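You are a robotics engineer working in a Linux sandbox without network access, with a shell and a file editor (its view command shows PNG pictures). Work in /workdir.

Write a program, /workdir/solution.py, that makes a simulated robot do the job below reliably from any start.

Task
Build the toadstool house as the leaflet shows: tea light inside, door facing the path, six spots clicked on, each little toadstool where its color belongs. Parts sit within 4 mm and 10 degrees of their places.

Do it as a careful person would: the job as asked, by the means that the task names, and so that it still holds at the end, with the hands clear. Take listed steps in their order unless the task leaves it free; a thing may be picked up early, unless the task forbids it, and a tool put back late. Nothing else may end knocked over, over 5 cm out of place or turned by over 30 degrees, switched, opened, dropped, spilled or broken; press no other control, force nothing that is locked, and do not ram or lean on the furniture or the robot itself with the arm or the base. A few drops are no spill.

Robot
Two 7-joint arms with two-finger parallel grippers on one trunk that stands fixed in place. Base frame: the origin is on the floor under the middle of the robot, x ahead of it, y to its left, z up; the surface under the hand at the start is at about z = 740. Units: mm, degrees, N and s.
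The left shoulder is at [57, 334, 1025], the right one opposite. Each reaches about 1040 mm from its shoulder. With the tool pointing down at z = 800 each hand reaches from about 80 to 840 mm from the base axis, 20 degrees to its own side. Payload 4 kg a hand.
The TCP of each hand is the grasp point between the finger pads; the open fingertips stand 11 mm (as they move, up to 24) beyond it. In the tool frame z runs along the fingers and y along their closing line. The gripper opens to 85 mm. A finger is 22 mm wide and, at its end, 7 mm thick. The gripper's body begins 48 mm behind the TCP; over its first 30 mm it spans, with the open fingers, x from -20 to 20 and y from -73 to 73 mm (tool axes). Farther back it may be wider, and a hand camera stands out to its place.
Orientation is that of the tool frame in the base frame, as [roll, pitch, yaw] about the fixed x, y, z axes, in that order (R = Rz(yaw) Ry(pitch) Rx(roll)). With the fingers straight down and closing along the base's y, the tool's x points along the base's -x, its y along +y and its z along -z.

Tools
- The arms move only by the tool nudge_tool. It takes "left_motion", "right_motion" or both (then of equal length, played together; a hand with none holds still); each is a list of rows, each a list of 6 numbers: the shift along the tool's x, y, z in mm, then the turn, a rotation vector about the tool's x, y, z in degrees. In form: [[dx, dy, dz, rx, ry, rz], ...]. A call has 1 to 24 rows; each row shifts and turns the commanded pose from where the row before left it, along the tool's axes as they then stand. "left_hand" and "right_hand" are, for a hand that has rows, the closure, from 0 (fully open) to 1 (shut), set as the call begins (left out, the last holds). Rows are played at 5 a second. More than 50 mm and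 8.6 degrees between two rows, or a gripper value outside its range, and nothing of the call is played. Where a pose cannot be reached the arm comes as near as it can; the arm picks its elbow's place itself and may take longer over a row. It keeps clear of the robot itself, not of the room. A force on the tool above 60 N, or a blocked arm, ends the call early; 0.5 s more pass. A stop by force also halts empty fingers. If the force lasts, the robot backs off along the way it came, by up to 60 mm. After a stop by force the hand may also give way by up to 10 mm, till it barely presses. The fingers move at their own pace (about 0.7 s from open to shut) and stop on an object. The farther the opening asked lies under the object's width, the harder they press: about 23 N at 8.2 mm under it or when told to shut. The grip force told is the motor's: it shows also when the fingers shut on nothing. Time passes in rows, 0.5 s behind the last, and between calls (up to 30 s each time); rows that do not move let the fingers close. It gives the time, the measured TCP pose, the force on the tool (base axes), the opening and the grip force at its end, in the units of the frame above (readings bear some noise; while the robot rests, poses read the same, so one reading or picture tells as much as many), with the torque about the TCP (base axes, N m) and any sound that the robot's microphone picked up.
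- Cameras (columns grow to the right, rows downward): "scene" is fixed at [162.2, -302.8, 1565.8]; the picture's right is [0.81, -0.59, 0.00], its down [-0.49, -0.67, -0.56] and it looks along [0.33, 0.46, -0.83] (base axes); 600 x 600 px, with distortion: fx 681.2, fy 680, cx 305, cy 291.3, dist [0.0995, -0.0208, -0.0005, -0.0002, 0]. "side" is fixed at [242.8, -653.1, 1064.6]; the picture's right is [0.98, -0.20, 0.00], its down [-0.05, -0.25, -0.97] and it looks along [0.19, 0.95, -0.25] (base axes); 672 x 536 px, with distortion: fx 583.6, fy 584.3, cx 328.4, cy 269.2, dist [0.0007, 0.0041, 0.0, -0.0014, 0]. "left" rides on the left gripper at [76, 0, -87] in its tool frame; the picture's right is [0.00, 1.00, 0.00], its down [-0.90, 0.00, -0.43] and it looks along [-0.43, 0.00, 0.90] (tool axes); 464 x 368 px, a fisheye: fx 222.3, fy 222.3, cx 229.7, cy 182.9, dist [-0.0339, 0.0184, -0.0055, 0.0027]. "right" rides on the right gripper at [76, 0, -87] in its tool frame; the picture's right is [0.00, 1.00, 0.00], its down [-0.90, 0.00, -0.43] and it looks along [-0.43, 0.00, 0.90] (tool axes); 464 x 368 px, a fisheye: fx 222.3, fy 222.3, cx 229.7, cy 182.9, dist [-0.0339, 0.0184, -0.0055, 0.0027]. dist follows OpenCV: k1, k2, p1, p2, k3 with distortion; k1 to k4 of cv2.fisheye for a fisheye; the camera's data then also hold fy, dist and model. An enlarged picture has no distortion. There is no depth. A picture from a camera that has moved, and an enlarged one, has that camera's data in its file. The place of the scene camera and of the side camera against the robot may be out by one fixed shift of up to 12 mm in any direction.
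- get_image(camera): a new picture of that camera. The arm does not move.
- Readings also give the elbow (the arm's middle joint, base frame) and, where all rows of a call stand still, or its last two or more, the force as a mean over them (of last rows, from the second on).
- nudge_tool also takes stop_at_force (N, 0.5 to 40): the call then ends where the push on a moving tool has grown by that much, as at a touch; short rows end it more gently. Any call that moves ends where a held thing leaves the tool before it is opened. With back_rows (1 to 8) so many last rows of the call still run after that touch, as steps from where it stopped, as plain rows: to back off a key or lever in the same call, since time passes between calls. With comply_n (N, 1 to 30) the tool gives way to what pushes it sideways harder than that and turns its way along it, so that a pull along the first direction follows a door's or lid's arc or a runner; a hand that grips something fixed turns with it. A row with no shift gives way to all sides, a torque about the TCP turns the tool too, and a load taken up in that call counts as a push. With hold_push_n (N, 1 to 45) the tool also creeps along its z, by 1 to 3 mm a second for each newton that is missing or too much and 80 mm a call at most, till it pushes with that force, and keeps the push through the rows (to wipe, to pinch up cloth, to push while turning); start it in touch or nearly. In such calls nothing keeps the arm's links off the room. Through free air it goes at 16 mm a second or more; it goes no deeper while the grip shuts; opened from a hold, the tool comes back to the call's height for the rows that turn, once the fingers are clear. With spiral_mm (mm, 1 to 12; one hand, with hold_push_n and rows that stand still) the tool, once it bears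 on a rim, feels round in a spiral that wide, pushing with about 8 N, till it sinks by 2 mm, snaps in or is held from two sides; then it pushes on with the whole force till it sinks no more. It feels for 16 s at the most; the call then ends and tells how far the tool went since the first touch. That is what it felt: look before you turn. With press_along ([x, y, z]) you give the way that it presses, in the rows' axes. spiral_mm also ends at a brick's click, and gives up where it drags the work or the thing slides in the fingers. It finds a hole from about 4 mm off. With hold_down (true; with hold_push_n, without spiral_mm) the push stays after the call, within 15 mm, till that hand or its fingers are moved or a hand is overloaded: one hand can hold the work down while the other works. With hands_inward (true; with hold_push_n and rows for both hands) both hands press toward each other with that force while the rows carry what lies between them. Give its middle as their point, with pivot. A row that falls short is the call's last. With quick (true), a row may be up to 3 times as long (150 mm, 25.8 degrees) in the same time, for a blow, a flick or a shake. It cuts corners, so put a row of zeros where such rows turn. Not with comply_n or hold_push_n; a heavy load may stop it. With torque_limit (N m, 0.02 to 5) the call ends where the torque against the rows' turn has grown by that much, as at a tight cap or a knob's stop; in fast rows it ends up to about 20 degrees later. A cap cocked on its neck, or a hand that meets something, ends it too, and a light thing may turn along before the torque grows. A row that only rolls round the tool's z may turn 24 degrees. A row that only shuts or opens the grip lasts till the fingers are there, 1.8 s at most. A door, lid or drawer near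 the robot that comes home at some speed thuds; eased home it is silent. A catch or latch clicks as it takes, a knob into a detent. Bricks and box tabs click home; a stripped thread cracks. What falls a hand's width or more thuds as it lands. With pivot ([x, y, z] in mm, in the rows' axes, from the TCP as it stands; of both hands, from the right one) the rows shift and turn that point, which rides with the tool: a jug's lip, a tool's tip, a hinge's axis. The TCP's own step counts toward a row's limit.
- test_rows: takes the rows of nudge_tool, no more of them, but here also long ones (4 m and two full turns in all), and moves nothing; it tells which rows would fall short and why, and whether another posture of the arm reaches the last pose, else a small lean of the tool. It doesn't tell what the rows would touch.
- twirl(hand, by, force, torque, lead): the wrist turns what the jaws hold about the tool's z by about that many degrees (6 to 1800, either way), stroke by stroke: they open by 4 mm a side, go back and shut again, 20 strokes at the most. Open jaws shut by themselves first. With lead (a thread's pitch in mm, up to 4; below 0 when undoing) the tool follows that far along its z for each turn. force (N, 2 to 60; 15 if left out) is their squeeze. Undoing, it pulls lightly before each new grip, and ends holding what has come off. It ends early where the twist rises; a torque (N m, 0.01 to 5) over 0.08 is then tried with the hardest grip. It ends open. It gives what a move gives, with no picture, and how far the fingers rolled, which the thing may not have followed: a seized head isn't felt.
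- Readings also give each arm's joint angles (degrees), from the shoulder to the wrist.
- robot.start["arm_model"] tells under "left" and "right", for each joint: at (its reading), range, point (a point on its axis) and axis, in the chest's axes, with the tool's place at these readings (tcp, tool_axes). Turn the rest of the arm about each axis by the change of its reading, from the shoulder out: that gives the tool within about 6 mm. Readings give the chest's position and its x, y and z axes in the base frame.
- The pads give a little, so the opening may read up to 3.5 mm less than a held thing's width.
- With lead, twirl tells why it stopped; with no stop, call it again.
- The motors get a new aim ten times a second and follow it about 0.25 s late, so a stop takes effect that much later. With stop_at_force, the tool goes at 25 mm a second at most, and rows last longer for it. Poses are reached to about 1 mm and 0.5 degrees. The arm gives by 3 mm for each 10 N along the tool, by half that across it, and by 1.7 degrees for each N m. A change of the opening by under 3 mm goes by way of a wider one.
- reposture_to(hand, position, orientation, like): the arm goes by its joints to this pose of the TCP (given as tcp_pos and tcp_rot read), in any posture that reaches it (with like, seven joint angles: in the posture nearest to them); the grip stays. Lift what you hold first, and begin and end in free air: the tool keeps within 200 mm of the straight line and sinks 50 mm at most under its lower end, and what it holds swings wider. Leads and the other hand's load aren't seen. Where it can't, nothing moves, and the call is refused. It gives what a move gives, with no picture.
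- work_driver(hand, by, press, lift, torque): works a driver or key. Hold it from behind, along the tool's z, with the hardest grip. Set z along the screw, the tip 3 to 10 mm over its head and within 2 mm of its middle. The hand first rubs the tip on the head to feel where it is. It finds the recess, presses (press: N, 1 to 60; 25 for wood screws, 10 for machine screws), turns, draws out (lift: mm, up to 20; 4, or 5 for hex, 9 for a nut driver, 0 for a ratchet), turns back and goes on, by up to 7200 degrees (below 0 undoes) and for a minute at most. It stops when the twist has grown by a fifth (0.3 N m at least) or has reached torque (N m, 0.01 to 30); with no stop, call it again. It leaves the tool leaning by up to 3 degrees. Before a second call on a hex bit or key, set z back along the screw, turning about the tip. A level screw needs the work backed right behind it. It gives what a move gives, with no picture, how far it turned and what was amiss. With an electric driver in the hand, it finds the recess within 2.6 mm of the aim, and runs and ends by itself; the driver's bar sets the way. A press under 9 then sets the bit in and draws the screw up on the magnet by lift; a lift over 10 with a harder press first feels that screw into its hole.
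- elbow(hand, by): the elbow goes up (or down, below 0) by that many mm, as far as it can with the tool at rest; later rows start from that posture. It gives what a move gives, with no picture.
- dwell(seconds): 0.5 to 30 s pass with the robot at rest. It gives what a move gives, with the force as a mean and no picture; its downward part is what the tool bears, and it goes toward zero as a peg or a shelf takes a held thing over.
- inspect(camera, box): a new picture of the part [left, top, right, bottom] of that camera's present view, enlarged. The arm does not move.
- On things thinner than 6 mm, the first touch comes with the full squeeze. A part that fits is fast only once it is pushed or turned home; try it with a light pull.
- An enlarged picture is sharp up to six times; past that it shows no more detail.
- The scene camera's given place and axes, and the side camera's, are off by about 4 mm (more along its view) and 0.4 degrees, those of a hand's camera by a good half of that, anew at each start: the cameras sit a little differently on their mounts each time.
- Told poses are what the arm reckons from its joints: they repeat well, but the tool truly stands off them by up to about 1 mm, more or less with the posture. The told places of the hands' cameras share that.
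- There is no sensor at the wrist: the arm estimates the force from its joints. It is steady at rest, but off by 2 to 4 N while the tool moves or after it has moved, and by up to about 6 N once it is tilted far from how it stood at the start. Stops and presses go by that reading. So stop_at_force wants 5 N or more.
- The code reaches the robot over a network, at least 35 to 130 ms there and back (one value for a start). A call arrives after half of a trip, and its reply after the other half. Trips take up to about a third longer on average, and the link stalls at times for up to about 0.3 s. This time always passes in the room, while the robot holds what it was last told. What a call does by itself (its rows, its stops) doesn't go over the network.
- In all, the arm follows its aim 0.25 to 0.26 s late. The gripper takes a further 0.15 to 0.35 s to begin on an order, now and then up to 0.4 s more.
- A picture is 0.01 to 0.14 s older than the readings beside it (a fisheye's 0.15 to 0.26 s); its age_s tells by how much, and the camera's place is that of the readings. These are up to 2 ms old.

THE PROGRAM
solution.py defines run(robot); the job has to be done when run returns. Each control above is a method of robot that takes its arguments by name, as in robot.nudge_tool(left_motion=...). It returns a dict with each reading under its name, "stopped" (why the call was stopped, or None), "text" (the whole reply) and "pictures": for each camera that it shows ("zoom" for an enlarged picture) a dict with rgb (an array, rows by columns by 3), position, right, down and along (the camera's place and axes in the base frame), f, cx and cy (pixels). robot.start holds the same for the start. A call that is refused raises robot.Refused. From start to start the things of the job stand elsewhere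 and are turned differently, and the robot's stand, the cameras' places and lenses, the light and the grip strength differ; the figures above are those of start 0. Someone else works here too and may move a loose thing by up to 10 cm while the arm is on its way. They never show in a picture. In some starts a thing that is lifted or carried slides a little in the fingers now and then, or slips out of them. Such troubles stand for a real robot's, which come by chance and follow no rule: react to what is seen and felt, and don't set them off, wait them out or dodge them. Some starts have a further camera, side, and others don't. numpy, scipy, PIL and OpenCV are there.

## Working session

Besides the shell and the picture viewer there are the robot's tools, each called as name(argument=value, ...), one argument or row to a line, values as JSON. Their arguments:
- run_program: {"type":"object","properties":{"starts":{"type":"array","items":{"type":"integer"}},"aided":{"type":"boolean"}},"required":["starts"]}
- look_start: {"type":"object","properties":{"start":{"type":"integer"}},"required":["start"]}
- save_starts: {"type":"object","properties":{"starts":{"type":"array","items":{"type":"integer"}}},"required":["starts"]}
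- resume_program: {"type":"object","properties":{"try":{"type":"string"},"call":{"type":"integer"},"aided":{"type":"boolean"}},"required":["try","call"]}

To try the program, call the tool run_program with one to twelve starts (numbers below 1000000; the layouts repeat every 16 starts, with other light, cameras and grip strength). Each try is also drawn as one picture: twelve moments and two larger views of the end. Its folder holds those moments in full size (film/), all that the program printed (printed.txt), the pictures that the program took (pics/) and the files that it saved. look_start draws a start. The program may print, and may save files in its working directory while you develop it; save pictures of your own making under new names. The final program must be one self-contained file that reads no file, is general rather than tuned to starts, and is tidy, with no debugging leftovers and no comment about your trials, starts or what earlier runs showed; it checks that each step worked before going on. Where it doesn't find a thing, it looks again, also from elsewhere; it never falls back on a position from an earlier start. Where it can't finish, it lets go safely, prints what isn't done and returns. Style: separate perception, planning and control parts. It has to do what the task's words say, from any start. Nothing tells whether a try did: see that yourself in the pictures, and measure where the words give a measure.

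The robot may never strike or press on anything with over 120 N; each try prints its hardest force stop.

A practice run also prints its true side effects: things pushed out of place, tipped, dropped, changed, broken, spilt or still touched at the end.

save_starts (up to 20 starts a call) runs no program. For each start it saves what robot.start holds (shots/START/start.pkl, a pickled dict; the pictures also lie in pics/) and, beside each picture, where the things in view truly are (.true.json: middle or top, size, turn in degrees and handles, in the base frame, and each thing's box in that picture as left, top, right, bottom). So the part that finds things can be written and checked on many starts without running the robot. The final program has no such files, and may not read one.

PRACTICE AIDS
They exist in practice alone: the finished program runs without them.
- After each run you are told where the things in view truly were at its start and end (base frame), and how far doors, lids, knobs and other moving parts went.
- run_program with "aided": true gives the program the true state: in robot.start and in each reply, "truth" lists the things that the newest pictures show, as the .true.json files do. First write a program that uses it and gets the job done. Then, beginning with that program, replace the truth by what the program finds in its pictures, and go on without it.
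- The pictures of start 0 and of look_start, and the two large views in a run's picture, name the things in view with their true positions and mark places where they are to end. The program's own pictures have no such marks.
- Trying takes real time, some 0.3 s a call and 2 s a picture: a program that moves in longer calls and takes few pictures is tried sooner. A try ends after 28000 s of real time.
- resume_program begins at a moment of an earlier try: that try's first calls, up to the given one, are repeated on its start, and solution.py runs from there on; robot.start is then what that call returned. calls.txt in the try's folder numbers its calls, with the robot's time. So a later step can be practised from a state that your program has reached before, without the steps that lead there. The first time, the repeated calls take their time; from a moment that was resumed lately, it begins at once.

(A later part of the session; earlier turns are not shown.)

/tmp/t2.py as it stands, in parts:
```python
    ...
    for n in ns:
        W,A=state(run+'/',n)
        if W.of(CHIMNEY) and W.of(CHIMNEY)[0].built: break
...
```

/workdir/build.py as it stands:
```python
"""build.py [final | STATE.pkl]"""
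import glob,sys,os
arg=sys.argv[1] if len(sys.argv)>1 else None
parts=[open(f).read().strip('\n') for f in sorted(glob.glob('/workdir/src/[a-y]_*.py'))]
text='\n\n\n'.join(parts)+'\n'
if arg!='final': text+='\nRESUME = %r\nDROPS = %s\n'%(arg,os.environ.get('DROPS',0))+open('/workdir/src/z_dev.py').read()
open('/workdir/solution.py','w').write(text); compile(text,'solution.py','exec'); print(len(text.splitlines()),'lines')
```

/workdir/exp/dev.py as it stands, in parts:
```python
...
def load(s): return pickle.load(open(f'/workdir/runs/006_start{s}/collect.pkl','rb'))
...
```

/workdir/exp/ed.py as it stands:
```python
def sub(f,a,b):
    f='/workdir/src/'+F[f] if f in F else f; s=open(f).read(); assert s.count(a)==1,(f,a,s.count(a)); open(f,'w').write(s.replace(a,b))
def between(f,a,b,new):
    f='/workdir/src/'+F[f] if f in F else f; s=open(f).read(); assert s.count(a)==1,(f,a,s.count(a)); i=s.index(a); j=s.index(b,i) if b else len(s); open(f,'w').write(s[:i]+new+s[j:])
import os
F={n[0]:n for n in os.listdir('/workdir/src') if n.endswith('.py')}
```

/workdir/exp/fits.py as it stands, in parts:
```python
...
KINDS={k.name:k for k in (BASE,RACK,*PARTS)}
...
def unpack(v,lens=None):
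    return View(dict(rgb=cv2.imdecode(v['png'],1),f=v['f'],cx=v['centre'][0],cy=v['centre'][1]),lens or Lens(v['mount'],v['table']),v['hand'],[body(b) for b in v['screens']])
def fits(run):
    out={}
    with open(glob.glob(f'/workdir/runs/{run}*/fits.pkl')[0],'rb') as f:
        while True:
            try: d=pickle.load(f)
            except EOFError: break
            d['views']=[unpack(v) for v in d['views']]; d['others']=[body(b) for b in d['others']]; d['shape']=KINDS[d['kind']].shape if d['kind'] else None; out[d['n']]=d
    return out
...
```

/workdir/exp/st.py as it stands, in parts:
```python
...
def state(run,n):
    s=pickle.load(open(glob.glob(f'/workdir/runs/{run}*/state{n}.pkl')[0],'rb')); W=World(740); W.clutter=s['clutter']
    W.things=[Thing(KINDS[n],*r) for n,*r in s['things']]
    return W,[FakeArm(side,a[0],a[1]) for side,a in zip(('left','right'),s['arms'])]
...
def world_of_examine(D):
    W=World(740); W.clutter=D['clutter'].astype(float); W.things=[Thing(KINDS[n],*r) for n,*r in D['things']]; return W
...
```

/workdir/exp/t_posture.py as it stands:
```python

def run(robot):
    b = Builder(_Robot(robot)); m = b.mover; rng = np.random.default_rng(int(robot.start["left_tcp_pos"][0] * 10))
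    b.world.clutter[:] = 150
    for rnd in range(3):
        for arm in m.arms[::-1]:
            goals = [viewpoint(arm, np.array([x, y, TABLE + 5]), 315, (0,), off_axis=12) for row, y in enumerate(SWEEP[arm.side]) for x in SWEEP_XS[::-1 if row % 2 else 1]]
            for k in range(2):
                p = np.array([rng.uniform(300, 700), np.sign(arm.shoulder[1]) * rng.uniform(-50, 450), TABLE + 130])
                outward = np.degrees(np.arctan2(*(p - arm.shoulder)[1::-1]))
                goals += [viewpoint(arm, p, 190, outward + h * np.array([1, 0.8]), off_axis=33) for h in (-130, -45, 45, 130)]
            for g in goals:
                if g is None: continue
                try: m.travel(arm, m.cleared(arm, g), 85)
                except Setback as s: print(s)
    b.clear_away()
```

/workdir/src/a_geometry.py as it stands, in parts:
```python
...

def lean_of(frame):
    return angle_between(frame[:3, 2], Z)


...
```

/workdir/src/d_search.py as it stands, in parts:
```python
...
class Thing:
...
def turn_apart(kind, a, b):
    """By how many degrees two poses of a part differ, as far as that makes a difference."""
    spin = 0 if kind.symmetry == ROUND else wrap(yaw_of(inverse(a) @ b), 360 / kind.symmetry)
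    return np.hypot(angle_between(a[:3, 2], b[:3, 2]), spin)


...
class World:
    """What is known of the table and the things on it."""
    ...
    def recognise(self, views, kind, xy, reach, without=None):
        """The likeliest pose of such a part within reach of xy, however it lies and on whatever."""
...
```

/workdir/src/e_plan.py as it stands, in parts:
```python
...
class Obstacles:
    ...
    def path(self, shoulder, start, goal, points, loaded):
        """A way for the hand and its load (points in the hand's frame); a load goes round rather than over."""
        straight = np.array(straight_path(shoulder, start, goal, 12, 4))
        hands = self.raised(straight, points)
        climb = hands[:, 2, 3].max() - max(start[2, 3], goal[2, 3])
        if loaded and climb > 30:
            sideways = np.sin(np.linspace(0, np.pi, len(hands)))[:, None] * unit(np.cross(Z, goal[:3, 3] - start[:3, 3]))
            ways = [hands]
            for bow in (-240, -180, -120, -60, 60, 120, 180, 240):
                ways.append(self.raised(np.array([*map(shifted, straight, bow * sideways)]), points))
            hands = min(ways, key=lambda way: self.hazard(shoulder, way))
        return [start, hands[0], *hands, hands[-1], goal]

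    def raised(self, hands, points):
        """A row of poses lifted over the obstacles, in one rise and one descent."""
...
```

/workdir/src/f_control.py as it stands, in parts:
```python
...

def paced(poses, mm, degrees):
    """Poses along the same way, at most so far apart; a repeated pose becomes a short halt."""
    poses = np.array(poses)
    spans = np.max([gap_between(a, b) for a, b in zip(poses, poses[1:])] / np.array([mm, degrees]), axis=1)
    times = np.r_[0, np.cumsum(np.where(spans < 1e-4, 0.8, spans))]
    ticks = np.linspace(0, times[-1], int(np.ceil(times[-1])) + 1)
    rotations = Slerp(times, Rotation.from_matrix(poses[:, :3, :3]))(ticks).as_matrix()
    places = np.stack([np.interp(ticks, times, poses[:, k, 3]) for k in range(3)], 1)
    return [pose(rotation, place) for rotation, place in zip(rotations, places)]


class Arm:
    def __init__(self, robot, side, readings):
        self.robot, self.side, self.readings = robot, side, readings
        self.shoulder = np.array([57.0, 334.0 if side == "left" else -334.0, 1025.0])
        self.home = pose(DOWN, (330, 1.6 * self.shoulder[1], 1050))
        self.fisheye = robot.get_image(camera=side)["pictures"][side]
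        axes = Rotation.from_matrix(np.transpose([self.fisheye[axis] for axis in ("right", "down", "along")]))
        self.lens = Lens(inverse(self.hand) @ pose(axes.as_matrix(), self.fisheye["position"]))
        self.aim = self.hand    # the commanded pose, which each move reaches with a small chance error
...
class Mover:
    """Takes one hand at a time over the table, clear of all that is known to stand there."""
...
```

View /tmp/o.png

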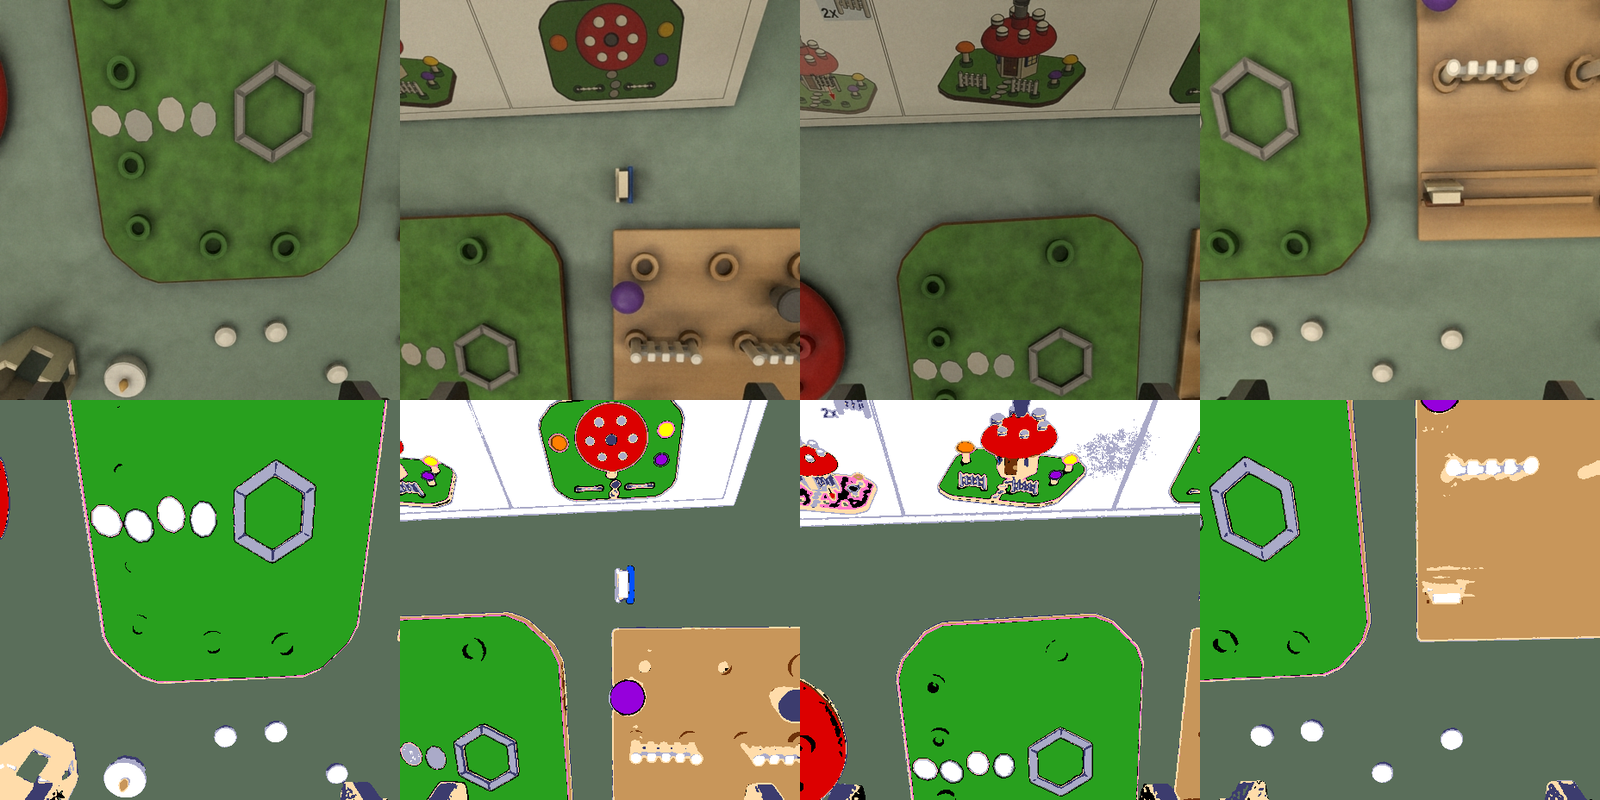

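```bash
cd /workdir; cat > /tmp/e.py <<'E'
exec(open('/workdir/exp/ed.py').read())
s=open('/workdir/src/f_control.py').read(); i=s.index('def paced('); j=s.index('class Arm:'); P=s[i:j]
open('/workdir/src/f_control.py','w').write(s[:i]+s[j:])
sub('a','def lean_of(frame):',P+'def lean_of(frame):')
sub('e','''                ways.append(self.raised(np.array([*map(shifted, straight, bow * sideways)]), points))
''','''                ways.append(self.raised(np.array(paced([*map(shifted, straight, bow * sideways)], 12, 4)), points))
''')
E
python3 /tmp/e.py; sed -i "s#runs/{run}\*/state{n}#runs/{run}'+('' if os.path.isdir('/workdir/runs/'+run) else '*')+f'/state{n}#; 1i import os" exp/st.py; sed -i "s#state(run+'/',n)#state(run,n)#" /tmp/t2.py; OMP_NUM_THREADS=1 python3 /tmp/t2.py
```

```text
014_start16 purple toadstool top 830 -> 830 ends 810 820 0.0s
014_start16 yellow toadstool top 835 -> 835 ends 814 824 0.0s
014_start16 orange toadstool top 928 -> 890 ends 815 824 0.2s
014_start16 fence top 863 -> 835 ends 826 825 0.3s
014_start16 fence top 835 -> 835 ends 826 825 0.0s
014_start21 purple toadstool top 939 -> 855 ends 811 820 0.2s
014_start21 yellow toadstool top 855 -> 834 ends 814 824 0.2s
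014_start21 orange toadstool top 834 -> 834 ends 825 824 0.0s
014_start21 fence top 846 -> 846 ends 827 825 0.0s
014_start21 fence top 868 -> 847 ends 826 825 0.3s
014_start26 purple toadstool top 830 -> 830 ends 811 820 0.0s
014_start26 orange toadstool top 928 -> 893 ends 815 824 0.2s
014_start26 fence top 907 -> 835 ends 826 825 0.2s
014_start26 fence top 835 -> 835 ends 827 825 0.0s
014_start31 purple toadstool top 926 -> 854 ends 825 825 0.2s
014_start31 yellow toadstool top 834 -> 834 ends 814 824 0.0s
014_start31 fence top 944 -> 860 ends 825 825 0.3s
014_start31 fence top 949 -> 840 ends 829 829 0.2s
013_start1 purple toadstool top 836 -> 836 ends 815 828 0.0s
013_start1 yellow toadstool top 834 -> 834 ends 825 824 0.0s
013_start1 orange toadstool top 910 -> 855 ends 814 845 0.6s
013_start1 fence top 835 -> 835 ends 826 825 0.0s
013_start1 fence top 840 -> 840 ends 829 829 0.0s
013_start2 purple toadstool top 939 -> 893 ends 810 820 0.3s
013_start2 yellow toadstool top 893 -> 852 ends 814 824 0.2s
013_start2 orange toadstool top 835 -> 835 ends 815 824 0.0s
013_start2 fence top 835 -> 835 ends 826 825 0.0s
013_start2 fence top 882 -> 835 ends 825 825 0.3s
```

View /tmp/o.png

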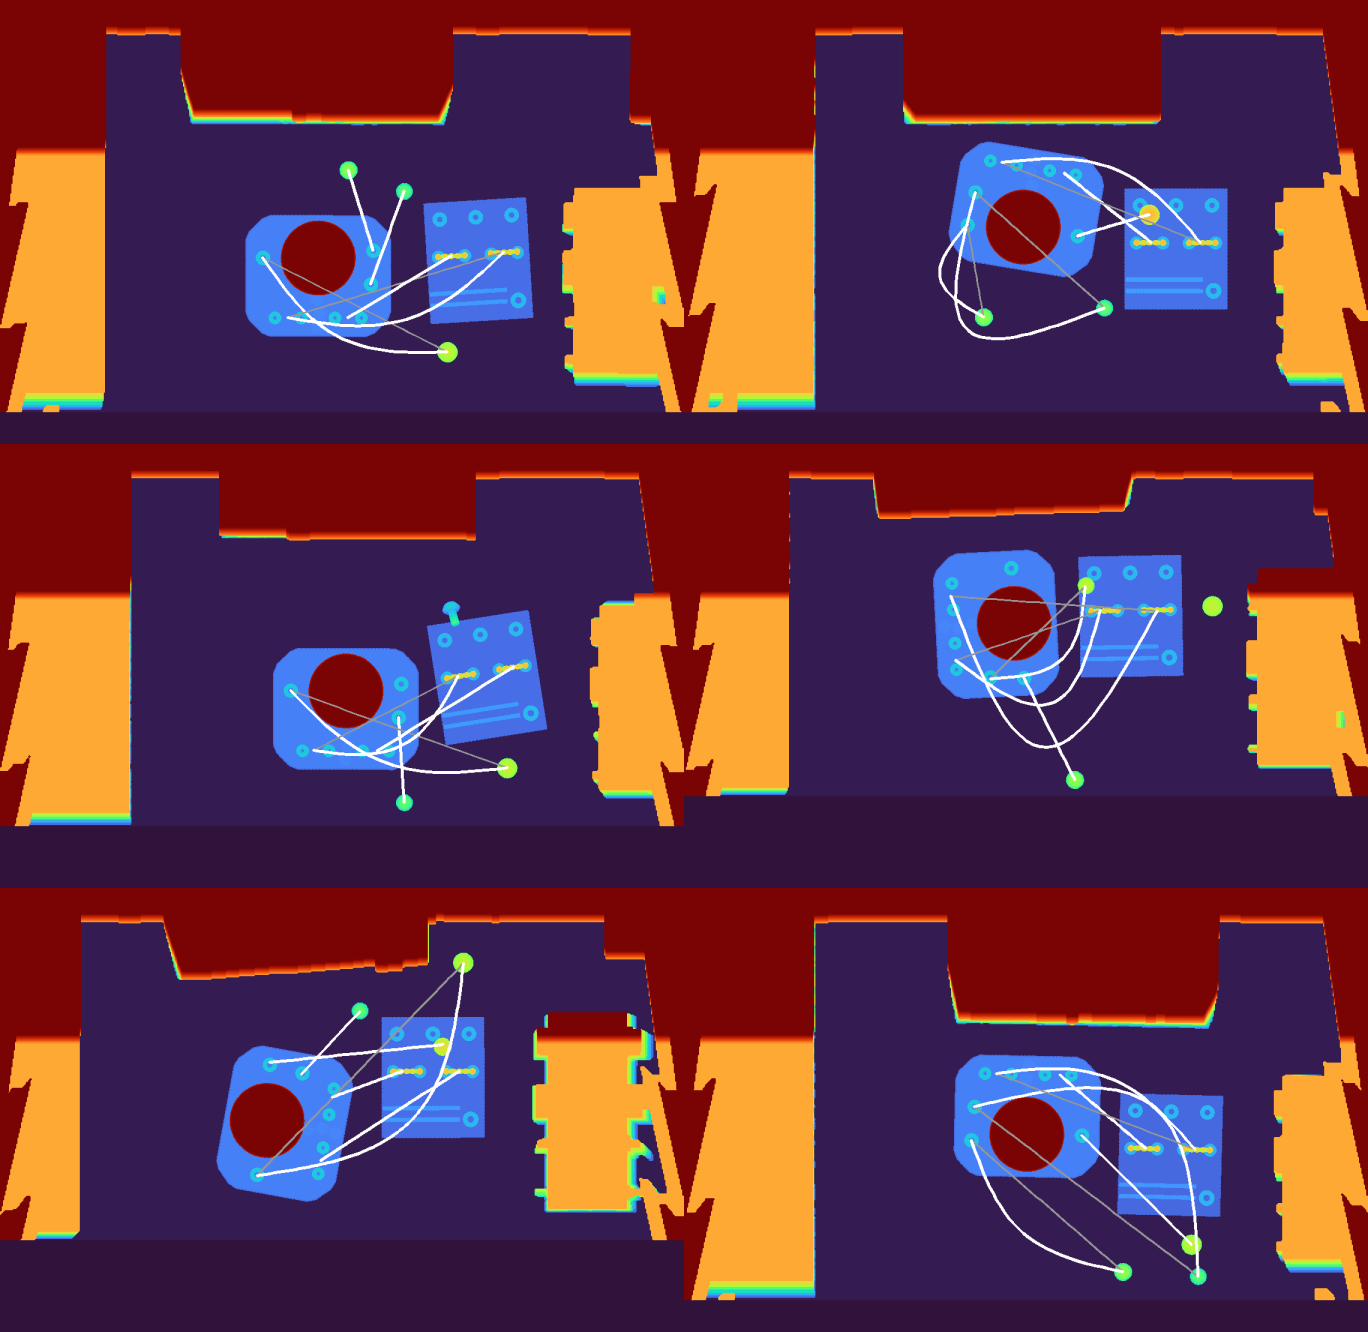

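```bash
cd /workdir; cat > exp/reg_examine.py <<'E'
exec(open('/workdir/exp/st.py').read())
for run in sys.argv[1:]:
    F={}
    with open(f'/workdir/runs/{run}/fits.pkl','rb') as f:
        while True:
            try: D=pickle.load(f)
            except EOFError: break
            if D['ctx']=='examine' and 'things' in D: F[D['n']]=D
    for n,D in F.items():
        D['views']=[unpack(v) for v in D['views']]; k=KINDS[D['kind']]; W=world_of_examine(D)
        t=W.recognise(D['views'],k,D['xy'],D['reach']); old=Thing(k,D['fit'])
        sh=np.linalg.norm(t.middle-old.middle); ta=turn_apart(k,t.frame,old.frame)
        print(run,n,k.name,'q %.2f -> %.2f'%(D['support'],t.quality),'lean %.0f -> %.0f'%(lean_of(old.frame),lean_of(t.frame)),'CHANGED %.1f %.0f'%(sh,ta) if (sh>1.5 or ta>6) and max(D['support'],t.quality)>.5 else '',flush=True)
E
export OMP_NUM_THREADS=1; (timeout 560 python3 exp/reg_examine.py 014_start31 014_start21 014_start22 013_start1 013_start2 013_start3 013_start8 > /tmp/r1.txt 2>&1 &) ; timeout 560 python3 exp/reg_examine.py 014_start16 014_start26 013_start9 013_start11 013_start13 013_start14 > /tmp/r2.txt 2>&1; sleep 5; cat /tmp/r1.txt /tmp/r2.txt | wc -l; cat /tmp/r1.txt /tmp/r2.txt | awk '{d=$(NF>0?0:0)} /CHANGED|Error|Trace/{print;next} {for(i=1;i<=NF;i++) if($i=="q"){a=$(i+1);b=$(i+3)}; if (a-b>0.04||b-a>0.04) print}'
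```

```text
67
014_start31 68 spot q 0.88 -> 0.76 lean 12 -> 168 CHANGED 4.2 175
014_start31 72 spot q 0.96 -> 0.85 lean 13 -> 168 CHANGED 4.5 179
014_start21 39 roof q 0.62 -> 0.82 lean 0 -> 0 CHANGED 0.1 27
014_start22 2 window q 0.19 -> 0.15 lean 141 -> 141 
014_start16 108 orange toadstool q 0.24 -> 0.19 lean 95 -> 95 
013_start13 4 tea light q 0.25 -> 0.20 lean 49 -> 49 
013_start13 73 spot q 0.53 -> 0.71 lean 90 -> 65 CHANGED 2.2 155
013_start13 75 spot q 0.64 -> 0.71 lean 56 -> 67 CHANGED 2.5 11
013_start13 80 spot q 0.76 -> 0.82 lean 90 -> 86 
```

```bash
cd /workdir; DROPS=0.25 python3 build.py
```

```text
2380 lines
```

run_program(
  starts=[23,22,28,20,30,39],
  aided=true,
)

```text
start 23: the program ran to its end; ended at 1097 s after 442 calls; force stops 0; side effects: house light on the floor; picture: runs/017_start23/film.png
truly, at the start (base frame, mm): garden base middle [393.0, 254.0, 751.0], turned 88.0 degrees; battery tea light middle [659.0, 351.0, 758.0], turned -133.0 degrees; house wall middle [350.0, 471.0, 771.0], turned 57.0 degrees; door panel middle [465.0, 79.0, 776.0], turned -90.0 degrees; window panel middle [561.0, 148.0, 757.0], turned 110.0 degrees; window panel middle [377.0, 51.0, 757.0], turned 88.0 degrees; toadstool roof middle [607.0, 516.0, 768.0], turned -21.0 degrees; chimney middle [584.0, 201.0, 761.0], turned 63.0 degrees; little toadstool middle [311.0, -115.0, 763.0], turned 52.0 degrees; little toadstool middle [498.0, -100.0, 760.0], turned 48.0 degrees; little toadstool middle [391.0, -56.0, 758.0], turned -35.0 degrees; picket fence middle [535.0, 54.0, 772.0], turned -90.0 degrees; picket fence middle [535.0, -34.0, 772.0], turned -90.0 degrees; roof spot middle [339.0, 89.0, 746.0], turned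 -96.0 degrees; roof spot middle [286.0, -64.0, 746.0], turned -34.0 degrees; roof spot middle [427.0, -108.0, 746.0], turned 131.0 degrees
truly, at the end (base frame, mm): garden base middle [393.0, 254.0, 751.0], turned 88.0 degrees; battery tea light middle [208.0, 1734.0, 18.0], turned 151.0 degrees; house wall middle [350.0, 471.0, 771.0], turned 57.0 degrees; door panel middle [465.0, 79.0, 776.0], turned -90.0 degrees; window panel middle [561.0, 148.0, 757.0], turned 110.0 degrees; window panel middle [377.0, 51.0, 757.0], turned 88.0 degrees; toadstool roof middle [607.0, 516.0, 768.0], turned -21.0 degrees; chimney middle [584.0, 201.0, 761.0], turned 63.0 degrees; little toadstool middle [311.0, -115.0, 763.0], turned 52.0 degrees; little toadstool middle [498.0, -100.0, 760.0], turned 48.0 degrees; little toadstool middle [391.0, -56.0, 758.0], turned -35.0 degrees; picket fence middle [535.0, 54.0, 772.0], turned -90.0 degrees; picket fence middle [535.0, -34.0, 772.0], turned -90.0 degrees; roof spot middle [339.0, 89.0, 746.0], turned -96.0 degrees; roof spot middle [286.0, -64.0, 746.0], turned -34.0 degrees; roof spot middle [427.0, -108.0, 746.0], turned 131.0 degrees
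Setback: the tea light was dropped on purpose.
Setback: no tea light is in sight.
Setback: no tea light is in sight.
Setback: no tea light is in sight.
Setback: no tea light is in sight.
Not done: tea light, wall, window, window, door, roof, spot, spot, spot, spot, spot, spot, chimney, purple toadstool, yellow toadstool, orange toadstool, fence, fence
time 1878 calls 442

start 22: the program ran to its end; ended at 1799 s after 823 calls; force stops 0; side effects: none; picture: runs/017_start22/film.png
truly, at the start (base frame, mm): garden base middle [659.0, 193.0, 751.0], turned -94.0 degrees; battery tea light middle [593.0, 516.0, 758.0], turned -18.0 degrees; house wall middle [506.0, 437.0, 771.0], turned -113.0 degrees; door panel middle [615.0, 29.0, 776.0], turned -90.0 degrees; window panel middle [437.0, -104.0, 746.0], turned -179.0 degrees; window panel middle [535.0, -128.0, 757.0], turned -24.0 degrees; toadstool roof middle [743.0, 426.0, 768.0], turned 128.0 degrees; chimney middle [481.0, 2.0, 761.0], turned -176.0 degrees; little toadstool middle [628.0, -148.0, 763.0], turned 27.0 degrees; little toadstool middle [837.0, 169.0, 760.0], turned -55.0 degrees; little toadstool middle [472.0, 73.0, 758.0], turned -70.0 degrees; picket fence middle [685.0, 4.0, 772.0], turned -90.0 degrees; picket fence middle [685.0, -84.0, 772.0], turned -90.0 degrees; roof spot middle [539.0, -85.0, 746.0], turned -147.0 degrees; roof spot middle [443.0, -61.0, 746.0], turned 15.0 degrees; roof spot middle [494.0, -162.0, 746.0], turned 68.0 degrees
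truly, at the end (base frame, mm): garden base middle [659.0, 193.0, 751.0], turned -94.0 degrees; battery tea light middle [689.0, 191.0, 770.0], turned -113.0 degrees; house wall middle [689.0, 191.0, 783.0], turned -94.0 degrees; door panel middle [659.0, 193.0, 787.0], turned -94.0 degrees; window panel middle [676.0, 218.0, 797.0], turned -154.0 degrees; window panel middle [673.0, 165.0, 797.0], turned -34.0 degrees; toadstool roof middle [690.0, 190.0, 836.0], turned 146.0 degrees; chimney middle [690.0, 190.0, 870.0], turned -165.0 degrees; little toadstool middle [696.0, 282.0, 775.0], turned 7.0 degrees; little toadstool middle [694.0, 97.0, 772.0], turned -38.0 degrees; little toadstool middle [639.0, 106.0, 770.0], turned 153.0 degrees; picket fence middle [586.0, 147.0, 774.0], turned -94.0 degrees; picket fence middle [592.0, 247.0, 774.0], turned -94.0 degrees; roof spot middle [721.0, 170.0, 851.0], turned -120.0 degrees; roof spot middle [687.0, 153.0, 851.0], turned -21.0 degrees; roof spot middle [692.0, 227.0, 851.0], turned 49.0 degrees
Setback: the purple toadstool was dropped on purpose.
Setback: the yellow toadstool was dropped on purpose.
Setback: the yellow toadstool slipped out of the fingers.
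Setback: the fence was dropped on purpose.
The house is built.
time 3232 calls 823

start 28: the program ran to its end; ended at 1546 s after 750 calls; force stops 0; side effects: none; picture: runs/017_start28/film.png
truly, at the start (base frame, mm): garden base middle [530.0, 150.0, 751.0], turned -90.0 degrees; battery tea light middle [456.0, 384.0, 758.0], turned 7.0 degrees; house wall middle [365.0, 53.0, 771.0], turned -168.0 degrees; door panel middle [515.0, -21.0, 776.0], turned -90.0 degrees; window panel middle [671.0, 218.0, 757.0], turned 150.0 degrees; window panel middle [335.0, 184.0, 757.0], turned -108.0 degrees; toadstool roof middle [672.0, 401.0, 768.0], turned 8.0 degrees; chimney middle [763.0, -200.0, 761.0], turned 170.0 degrees; little toadstool middle [459.0, -20.0, 763.0], turned 147.0 degrees; little toadstool middle [725.0, -82.0, 760.0], turned -33.0 degrees; little toadstool middle [357.0, -87.0, 758.0], turned -46.0 degrees; picket fence middle [585.0, -46.0, 772.0], turned -90.0 degrees; picket fence middle [585.0, -134.0, 772.0], turned -90.0 degrees; roof spot middle [378.0, 269.0, 746.0], turned 171.0 degrees; roof spot middle [407.0, 312.0, 746.0], turned 83.0 degrees; roof spot middle [404.0, -22.0, 746.0], turned 47.0 degrees
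truly, at the end (base frame, mm): garden base middle [530.0, 150.0, 751.0], turned -90.0 degrees; battery tea light middle [561.0, 149.0, 770.0], turned -4.0 degrees; house wall middle [560.0, 150.0, 783.0], turned -88.0 degrees; door panel middle [530.0, 148.0, 787.0], turned -87.0 degrees; window panel middle [544.0, 176.0, 797.0], turned -147.0 degrees; window panel middle [547.0, 122.0, 797.0], turned -28.0 degrees; toadstool roof middle [560.0, 150.0, 836.0], turned 32.0 degrees; chimney middle [560.0, 151.0, 870.0], turned -154.0 degrees; little toadstool middle [561.0, 242.0, 775.0], turned -76.0 degrees; little toadstool middle [573.0, 58.0, 772.0], turned 11.0 degrees; little toadstool middle [516.0, 62.0, 770.0], turned 0.0 degrees; picket fence middle [460.0, 101.0, 774.0], turned -90.0 degrees; picket fence middle [461.0, 199.0, 774.0], turned -90.0 degrees; roof spot middle [593.0, 133.0, 851.0], turned 68.0 degrees; roof spot middle [562.0, 113.0, 851.0], turned 10.0 degrees; roof spot middle [527.0, 168.0, 851.0], turned 49.0 degrees
Setback: the wall was dropped on purpose.
Setback: the orange toadstool was dropped on purpose.
Setback: the fence was dropped on purpose.
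Setback: the fence was dropped on purpose.
The house is built.
time 2833 calls 750

start 20: the program ran to its end; ended at 1702 s after 835 calls; force stops 0; side effects: none; picture: runs/017_start20/film.png
truly, at the start (base frame, mm): garden base middle [504.0, 67.0, 751.0], turned -4.0 degrees; battery tea light middle [537.0, 229.0, 758.0], turned 178.0 degrees; house wall middle [455.0, 319.0, 771.0], turned 149.0 degrees; door panel middle [603.0, -88.0, 776.0], turned -89.0 degrees; window panel middle [657.0, 71.0, 757.0], turned -76.0 degrees; window panel middle [447.0, -167.0, 757.0], turned 84.0 degrees; toadstool roof middle [692.0, 290.0, 768.0], turned 70.0 degrees; chimney middle [493.0, -217.0, 761.0], turned 130.0 degrees; little toadstool middle [698.0, -5.0, 763.0], turned -39.0 degrees; little toadstool middle [500.0, -160.0, 760.0], turned -31.0 degrees; little toadstool middle [777.0, 41.0, 758.0], turned -94.0 degrees; picket fence middle [674.0, -112.0, 772.0], turned -89.0 degrees; picket fence middle [675.0, -200.0, 772.0], turned -89.0 degrees; roof spot middle [485.0, -278.0, 746.0], turned 21.0 degrees; roof spot middle [402.0, -211.0, 746.0], turned 29.0 degrees; roof spot middle [410.0, -276.0, 746.0], turned 144.0 degrees
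truly, at the end (base frame, mm): garden base middle [504.0, 70.0, 751.0], turned -4.0 degrees; battery tea light middle [506.0, 100.0, 770.0], turned 174.0 degrees; house wall middle [506.0, 100.0, 783.0], turned -3.0 degrees; door panel middle [505.0, 69.0, 787.0], turned -3.0 degrees; window panel middle [532.0, 83.0, 797.0], turned 57.0 degrees; window panel middle [479.0, 86.0, 797.0], turned -63.0 degrees; toadstool roof middle [506.0, 99.0, 836.0], turned 57.0 degrees; chimney middle [507.0, 100.0, 870.0], turned 166.0 degrees; little toadstool middle [414.0, 107.0, 775.0], turned -100.0 degrees; little toadstool middle [599.0, 105.0, 772.0], turned -19.0 degrees; little toadstool middle [591.0, 50.0, 770.0], turned 6.0 degrees; picket fence middle [549.0, -4.0, 774.0], turned -4.0 degrees; picket fence middle [449.0, 4.0, 774.0], turned -4.0 degrees; roof spot middle [543.0, 98.0, 851.0], turned -40.0 degrees; roof spot middle [486.0, 68.0, 851.0], turned -11.0 degrees; roof spot middle [523.0, 66.0, 851.0], turned 156.0 degrees
Setback: the window was dropped on purpose.
Setback: the orange toadstool was dropped on purpose.
Setback: the fence was dropped on purpose.
Setback: the fence slipped out of the fingers.
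Setback: the fingers did not get hold of the fence.
The house is built.
time 3165 calls 835

start 30: the program ran to its end; ended at 1542 s after 771 calls; force stops 0; side effects: none; picture: runs/017_start30/film.png
truly, at the start (base frame, mm): garden base middle [572.0, 297.0, 751.0], turned -4.0 degrees; battery tea light middle [349.0, 522.0, 758.0], turned -100.0 degrees; house wall middle [365.0, 306.0, 771.0], turned -89.0 degrees; door panel middle [497.0, 53.0, 776.0], turned -87.0 degrees; window panel middle [389.0, 8.0, 757.0], turned -174.0 degrees; window panel middle [487.0, 131.0, 757.0], turned -85.0 degrees; toadstool roof middle [518.0, 503.0, 768.0], turned 27.0 degrees; chimney middle [447.0, 122.0, 761.0], turned 64.0 degrees; little toadstool middle [779.0, 65.0, 763.0], turned 176.0 degrees; little toadstool middle [342.0, 181.0, 760.0], turned 98.0 degrees; little toadstool middle [418.0, -57.0, 758.0], turned 0.0 degrees; picket fence middle [569.0, 32.0, 772.0], turned -87.0 degrees; picket fence middle [574.0, -56.0, 772.0], turned -87.0 degrees; roof spot middle [413.0, 380.0, 746.0], turned -57.0 degrees; roof spot middle [371.0, 48.0, 746.0], turned -118.0 degrees; roof spot middle [547.0, -132.0, 746.0], turned 165.0 degrees
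truly, at the end (base frame, mm): garden base middle [572.0, 297.0, 751.0], turned -4.0 degrees; battery tea light middle [574.0, 327.0, 770.0], turned -98.0 degrees; house wall middle [574.0, 327.0, 783.0], turned -2.0 degrees; door panel middle [573.0, 297.0, 787.0], turned -3.0 degrees; window panel middle [600.0, 311.0, 797.0], turned 58.0 degrees; window panel middle [547.0, 313.0, 797.0], turned -63.0 degrees; toadstool roof middle [575.0, 327.0, 836.0], turned -2.0 degrees; chimney middle [575.0, 327.0, 870.0], turned 92.0 degrees; little toadstool middle [481.0, 333.0, 775.0], turned 115.0 degrees; little toadstool middle [667.0, 333.0, 772.0], turned 111.0 degrees; little toadstool middle [659.0, 278.0, 770.0], turned -4.0 degrees; picket fence middle [518.0, 230.0, 774.0], turned 177.0 degrees; picket fence middle [617.0, 224.0, 774.0], turned 176.0 degrees; roof spot middle [555.0, 296.0, 851.0], turned 16.0 degrees; roof spot middle [538.0, 329.0, 851.0], turned -122.0 degrees; roof spot middle [592.0, 295.0, 851.0], turned -163.0 degrees
Setback: the tea light was dropped on purpose.
Setback: the tea light slipped out of the fingers.
Setback: the window was dropped on purpose.
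Setback: the roof slipped out of the fingers.
Setback: the fingers did not get hold of the spot.
Setback: the fence was dropped on purpose.
The house is built.
time 2778 calls 771

start 39: the program ran to its end; ended at 2948 s after 1261 calls; force stops 0; side effects: none; picture: runs/017_start39/film.png
truly, at the start (base frame, mm): garden base middle [393.0, 254.0, 751.0], turned 88.0 degrees; battery tea light middle [659.0, 351.0, 758.0], turned -133.0 degrees; house wall middle [350.0, 471.0, 771.0], turned 57.0 degrees; door panel middle [465.0, 79.0, 776.0], turned -90.0 degrees; window panel middle [561.0, 148.0, 757.0], turned 110.0 degrees; window panel middle [377.0, 51.0, 757.0], turned 88.0 degrees; toadstool roof middle [607.0, 516.0, 768.0], turned -21.0 degrees; chimney middle [584.0, 201.0, 761.0], turned 63.0 degrees; little toadstool middle [311.0, -115.0, 763.0], turned 53.0 degrees; little toadstool middle [498.0, -100.0, 760.0], turned 48.0 degrees; little toadstool middle [391.0, -55.0, 758.0], turned -35.0 degrees; picket fence middle [535.0, 54.0, 772.0], turned -90.0 degrees; picket fence middle [535.0, -34.0, 772.0], turned -90.0 degrees; roof spot middle [339.0, 89.0, 746.0], turned -96.0 degrees; roof spot middle [286.0, -64.0, 746.0], turned -34.0 degrees; roof spot middle [427.0, -108.0, 746.0], turned 131.0 degrees
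truly, at the end (base frame, mm): 
Setback: the chimney slipped out of the fingers.
Setback: no way was found to put in the chimney.
Setback: no way was found to put in the chimney.
Setback: the fence was dropped on purpose.
Setback: no way was found to put in the chimney.
Setback: no way was found to put in the chimney.
Not done: chimney
time 5270 calls 1261
```

```bash
cd /workdir; python3 exp/sum.py 017_ | awk '/^==/{print;next} /!|\[|P-|down|test|<|r[0-9]|E#|ADOPT/{print}' | cut -c1-330; grep -c REPOS runs/017_*/log.txt; grep -B8 -A6 "DROP tea" runs/017_start23/log.txt | cut -c1-200
```

```text
== 017_start20
c93 1 wall: q.90 L6 t0/0 [#9 load 0.83 d-0.7,0.1,4.8 r0,2] [#11 anchor 0.65 d-0.2,-0.1,-0.2 r-0,-0] P+-0.4
c113 2 windo: q.94 L26 t0/0 DROP !c123 the window was dropped on purpose
c161 2 windo: q.89 L30 t0/0 [#16 load 0.91 d-0.7,0.2,4.1 r0,1] P+-1.0
c180 3 windo: E#20:wind,.85,l90 q.85r3 R90 t45/45 downT q.91 L20 t0/0 P+-0.3
c407 13 purpl: q.90 R50 t30/30 [#84 anchor 0.75 d-0.9,1.0,1.0 r0,0] P+-0.6
c447 15 orang: q.92 L15 t10/10 DROP !c457 the orange toadstool was dropped on purpose E#96:oran,.78,l55
c504 15 orang: q.74r1 L55 t13/45 [#98 anchor 0.50 d0.2,0.3,-0.2 r-0,0] [#101 anchor 0.59 d0.2,-0.0,-0.3 r-0,0] P-14.6 [#103 anchor 0.60 d-0.2,0.1,-0.4 r-0,0] P-14.9 [#105 anchor 0.60 d0.0,-0.1,-0.5 r-0,0] P-14.4 [#107 anchor 0.57 d0.0,-0.1,-0.5 r-0,0] P-14.8 [#109 anchor 0.59 d-0.1,-0.0,-0.5 r-0,0] P+0.8
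c549 16 fence: q.81 R18 t0/0 DROP !c561 the fence was dropped on purpose
c618 17 fence: q.81 R21 t0/0 [#119 anchor 0.64 d0.3,-0.4,0.3 r-0,-0] [#120 load 0.44 d1.6,0.0,0.3 r-0,1] downF [#121 load 0.50 d1.4,0.2,-0.7 r0,-11] [#122 load 0.49 d0.0,-0.0,0.0 r0,0] E#123:fenc,.80,l90 q.80r1 q.74r1 R114 t45/45 downT <thud, thud> !c657 the fence slipped out of the fingers E#126:fenc,.84,l90
c703 17 fence: q.79r1 R108 t16/0 !c712 the fingers did not get hold of the fence
c749 17 fence: E#128:fenc,.80,l92 q.79r1 L39 t15/15 RESCUE downF [#130 load 0.71 d2.7,-0.1,-2.0 r-0,-11] [#131 load 0.75 d-1.8,0.5,2.1 r0,8] E#133:fenc,.81,l90 q.81r1 q.77r1 R112 t45/45 downT q.86 R19 t0/0 P+-0.1
== 017_start22
 cal 0.19 cal 0.20 E#1:door,.80,l0 E#2:wind,.16,l101 E#3:wind,.14,l174 E#4:wind,.26,l90 E#5:wind,.89,l0 E#6:wind,.74,l90
c186 3 windo: q.76r2 R76 t30/60 downT q.92 L18 t0/0 P+-0.9
c395 13 purpl: q.95 L7 t0/0 DROP !c405 the purple toadstool was dropped on purpose
c445 13 purpl: E#88:purp,.82,l74 q.82r1 R64 t29/45 [#90 anchor 0.67 d-0.3,-1.1,-0.1 r-0,-0] [#93 anchor 0.59 d-0.2,-0.2,-0.7 r-0,-0] P+0.7
c478 14 yello: q.95 L63 t20/20 DROP !c489 the yellow toadstool was dropped on purpose E#96:yell,.82,l52
c535 14 yello: q.76r1 R60 t45/45 RESCUE downF !c545 the yellow toadstool slipped out of the fingers E#98:yell,.85,l180
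c590 14 yello: q.92r3 L109 t15/43 downT E#101:yell,.77,l125 q.77r2 L54 t7/46 downT E#104:yell,.80,l74 q.80r1 L65 t44/30 [#106 anchor 0.67 d-0.3,0.0,-0.3 r0,0] [#109 anchor 0.58 d0.2,0.4,0.4 r0,0] P+-0.4
c657 15 orang: q.90 L23 t10/10 [#112 anchor 0.88 d1.8,0.1,-0.0 r-0,0] P+0.1
c677 16 fence: q.87 L25 t10/10 DROP !c687 the fence was dropped on purpose E#118:fenc,.84,l101
c753 17 fence: q.75r1 L52 t15/15 RESCUE downF [#126 load 0.67 d0.1,-0.2,0.1 r1,1] E#127:fenc,.79,l90 q.79r1 L164 t30/60 downT [#129 load 0.84 d-0.7,0.1,-0.5 r-5,3] q.87 L23 t0/0 [#135 anchor 0.67 d0.2,0.2,0.0 r0,-0] P+-0.6
== 017_start23
c68 0 tea: q.89 L11 t0/0 DROP !c80 the tea light was dropped on purpose <thud> E#2:tea,.24,l134 E#3:tea,.00,l0 E#4:tea,.00,l0 E#5:tea,.00,l0
c154 0 tea: !c154 no tea light is in sight E#6:tea,.23,l90 E#7:tea,.20,l100 E#8:tea,.00,l0 E#9:tea,.00,l0 E#10:tea,.20,l57 E#11:tea,.00,l0 E#12:tea,.13,l122
c256 0 tea: !c256 no tea light is in sight E#13:tea,.26,l134 E#14:tea,.02,l80 E#15:tea,.00,l0 E#16:tea,.14,l122 E#17:tea,.00,l0 E#18:tea,.00,l0 E#19:tea,.00,l0
c358 0 tea: !c358 no tea light is in sight E#20:tea,.24,l134 E#21:tea,.00,l0 E#22:tea,.00,l0 E#23:tea,.06,l111 E#24:tea,.19,l144
c440 0 tea: !c440 no tea light is in sight
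== 017_start28
c93 1 wall: q.88 L3 t0/0 DROP !c103 the wall was dropped on purpose E#8:wall,.83,l11
c150 1 wall: q.79 L10 t11/0 [#11 load 0.81 d-0.2,0.3,4.7 r0,2] P+0.2
c227 5 roof: q.87 L2 t0/0 [#35 load 0.61 d0.1,0.1,-0.1 r-0,1] [#36 load 0.63 d0.1,0.1,-0.0 r-0,1] P-11.9 [#38 load 0.63 d-0.4,0.1,-0.1 r-0,2] P+-0.4 [#40 seated 0.92 d0.1,0.2,0.8 r0,0]
c252 6 spot: q.98 L4 t0/0 [#42 anchor 0.58 d-0.9,-1.5,0.4 r0,-0] [#45 anchor 0.63 d-0.2,-0.4,0.4 r0,0] P+0.3
c309 9 spot: q.98 L9 t0/0 [#61 load 0.38 d4.0,0.1,3.5 r-10,25] downF [#62 load 0.17 d-1.0,-0.1,-4.3 r-14,-16] [#63 load 0.21 d-7.5,-0.1,1.4 r3,-29] [#64 load 0.29 d-8.5,-0.1,0.1 r24,-26] q.97 L4 t0/0 P+0.7
c349 10 spot: (test) q.98 L15 t0/0 P+0.2
c449 15 orang: (test) q.90 L10 t10/10 DROP !c462 the orange toadstool was dropped on purpose !c509 the left arm fell short !c512 the left arm fell short E#102:oran,.84,l180
c512 15 orang: (test) (test) q.84r3 R103 t60/46 downT (test) (test) (test) (test) (test) (test) (test) q.90r1 q.96r1 L80 t64/10 P+0.8
c567 16 fence: q.80 L19 t20/20 DROP !c577 the fence was dropped on purpose
c615 16 fence: q.80 L20 t20/20 [#114 anchor 0.76 d0.5,1.6,0.0 r-0,-0] [#115 load 0.91 d1.1,0.2,1.5 r-0,-2] P+0.5
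c634 17 fence: E#119:fenc,.80,l110 q.80r1 q.75r1 R53 t20/0 downT DROP !c659 the fence was dropped on purpose
c696 17 fence: E#122:fenc,.81,l90 q.81r1 L113 t45/45 downT q.89 R19 t20/20 P+-0.1
== 017_start30
c71 0 tea: q.89 L4 t0/0 DROP !c83 the tea light was dropped on purpose
c121 0 tea: q.92 L1 t0/0 [#5 load 0.85 d0.7,0.3,10.2 r-0,-1] !c135 the tea light slipped out of the fingers <thud> E#6:tea,.89,l90
c181 0 tea: q.71r1 R76 t47/45 downT q.90 L1 t0/0 P+1.2
c258 3 windo: q.94 L36 t0/0 DROP !c268 the window was dropped on purpose E#28:wind,.88,l0
c314 3 windo: q.92 L12 t0/0 downT q.95 L17 t0/0 P+-0.6
c366 5 roof: q.84 L1 t0/0 !c375 the roof slipped out of the fingers
c432 6 spot: q.99 L4 t0/0 !c441 the fingers did not get hold of the spot
c676 16 fence: q.77 L19 t0/0 DROP !c686 the fence was dropped on purpose
== 017_start39
c165 5 roof: q.87 L4 t0/0 [#33 load 0.56 d0.2,-0.0,-0.1 r0,0] [#34 load 0.58 d0.3,-0.0,-0.1 r0,0] P-10.7 [#36 load 0.61 d0.2,-0.0,-0.1 r0,0] P-11.0 [#38 load 0.59 d0.2,-0.0,-0.1 r0,0] P-11.2 [#40 load 0.60 d0.3,-0.0,-0.1 r0,-0] P+-0.0 [#42 seated 0.90 d0.1,0.8,0.3 r0,-0]
c204 6 spot: q.99 L9 t0/0 [#44 anchor 0.68 d-1.1,1.6,0.2 r0,0] [#47 anchor 0.67 d0.0,0.1,0.0 r-0,0] P+-0.2
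c321 12 chimn: q.97 L1 t0/0 !c332 the chimney slipped out of the fingers
c370 12 chimn: E#80:chim,.81,l180 q.81r2 L83 t0/0 downT E#83:chim,.89,l180 q.89r2 L33 t0/0 downT E#86:chim,.90,l180 q.90r2 L33 t0/0 downT E#89:chim,.89,l180 q.89r2 L33 t0/0 downT q.90r2 L30 t0/0 downT q.90r2 L30 t0/0 downT E#96:chim,.90,l180 q.90r2 q.90r2 q.87r2 L30 t0/0 downT !c518 no way was found to put in the chimney
c556 12 chimn: E#101:chim,.89,l180 q.89r2 L33 t0/0 downT E#104:chim,.88,l180 q.88r2 L33 t0/0 downT E#107:chim,.90,l180 q.90r2 L33 t0/0 downT E#110:chim,.90,l180 q.90r2 L83 t0/0 downT E#113:chim,.90,l180 q.90r2 L33 t0/0 downT E#116:chim,.89,l180 q.89r2 L33 t0/0 downT E#119:chim,.89,l180 q.89r2 L33 t0/0 downT !c717 no way was foun
c775 14 yello: q.91 L19 t10/10 [#129 anchor 0.66 d0.4,-0.3,0.0 r-0,-0] P+-0.3
c814 16 fence: q.81 L17 t0/0 DROP !c824 the fence was dropped on purpose
c881 17 fence: q.77 L17 t0/0 [#149 load 0.67 d-0.3,0.0,-0.2 r-0,1] [#150 load 0.67 d-0.3,-0.0,-0.2 r-0,1] P+-0.9
c908 12 chimn: E#153:chim,.90,l180 q.90r2 L33 t0/0 downT E#156:chim,.90,l180 q.90r2 L33 t0/0 downT E#159:chim,.89,l180 q.89r2 L83 t0/0 downT E#162:chim,.89,l180 q.89r2 L33 t0/0 downT E#165:chim,.89,l180 q.89r2 L33 t0/0 downT E#168:chim,.89,l180 q.89r2 L33 t0/0 downT E#171:chim,.90,l180 q.90r2 L33 t0/0 downT !c1069 no way was fou
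c1108 12 chimn: E#174:chim,.89,l180 q.89r2 L33 t0/0 downT E#177:chim,.90,l180 q.90r2 L33 t0/0 downT E#180:chim,.90,l180 q.90r2 L83 t0/0 downT q.90r2 L30 t0/0 downT E#185:chim,.89,l180 q.89r2 L33 t0/0 downT E#188:chim,.88,l180 q.88r2 L33 t0/0 downT E#191:chim,.89,l180 q.89r2 L33 t0/0 downT !c1260 no way was found to put in the ch
runs/017_start20/log.txt:0
runs/017_start22/log.txt:1
runs/017_start23/log.txt:1
runs/017_start28/log.txt:0
runs/017_start30/log.txt:0
runs/017_start39/log.txt:0
 641 c73    fit1 locate tea light True q 0.89 rest 0 [659.   350.27 758.92] [-0.02 -0.49  0.46] 1.9
 642 c74 take tea light left cost 11 (w38 g0 tilt 0/0 open 16/6) to [363.43 254.9  752.5 ]
 643 c75    l 3 {'left_hand': 0.37} [659.  350.3 807.2] J [ 18  58  43  70 -39  67  -7] w 53.2 F [-0.8 -0.2  0.4] chain [-1.7 -2.7 -0.6] [-0.3  0.3 -0.1]
 646 c76    l 8 {'stop_at_force': 8.0} [659.  350.9 772.6] J [ 17  60  42  72 -40  63  -6] w 53.2 F [-0.5  0.8  1.2] chain [-1.7 -2.3 -0.3] [-0.3  0.3 -0. ]
 649 c77    l 4 {'left_hand': 1.0} [659.2 350.9 773.1] J [ 18  60  42  72 -40  62  -6] w 38.0 F [1.3 1.7 1. ] chain [-1.5 -2.3  0.2] [-0.   0.1 -0. ]
 652 c78    l 8 {'stop_at_force': 15} [658.9 350.4 807.2] J [ 18  58  44  71 -39  66  -7] w 38.0 F [-1.2  2.6  0.3] chain [-1.8 -2.6 -0.7] [ 0.   0.1 -0. ]
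 657 c79    l 13 {} [481.8 297.6 842.4] J [ 34  36  43 109 -32  48  12] w 38.0 F [ 0.6  0.6 -1. ] chain [-1.3 -2.2 -0.1] [ 0.  -0.2 -0. ]
 659 c80    l 4 {'left_hand': 0.26} [407.3 275.6 842.4] J [ 40  28  42 122 -29  40  16] w 62.9 F [ 0.3 -0.5 -0.2] chain [-1.7 -2.1  0.1] [-0.2 -0.4 -0.1]
 659 c80 DROP tea light [425.71 281.29 842.61]
 659 c80 SETBACK the tea light was dropped on purpose
 663 c81    l 14 {} [ 329.7  534.3 1050.4] J [ 16   6  60 102  -5  75  44] w 62.9 F [-0.7  0.   0.2] heard: thud chain [-1.2 -0.8 -0.4] [0. 0. 0.]
 667 c82    r 12 {'right_hand': 0.01} [ 358.  -267.4  964.4] J [-21   8 -36 116   5  58 -18] w 85.1 F [-0.4 -0.8  0.2] chain [-1.   0.8  0. ] [-0.3  0.1  0.3]
 670 c84    r 10 {'right_hand': 0.01} [ 548.6 -267.5  964.7] J [-12  32 -31  83  17  70 -21] w 85.1 F [ 0.1 -0.4 -0.2] chain [-0.4  1.4 -0.1] [-0.3  0.2  0.3]
 674 c86    r 9 {'right_hand': 0.01} [ 700.4 -271.4  959.8] J [ -8  45 -28  60  22  69 -18] w 85.1 F [0.8 0.3 0.3] chain [-0.7  1.6  0. ] [-0.2  0.2  0.2]
 678 c88    r 9 {'right_hand': 0.01} [ 702.  -127.8  960.1] J [  8  50 -26  51  22  73 -28] w 85.1 F [ 1.5 -0.2  0.6] chain [-1.2  2.8 -0.5] [-0.5  0.1  0.4]
```

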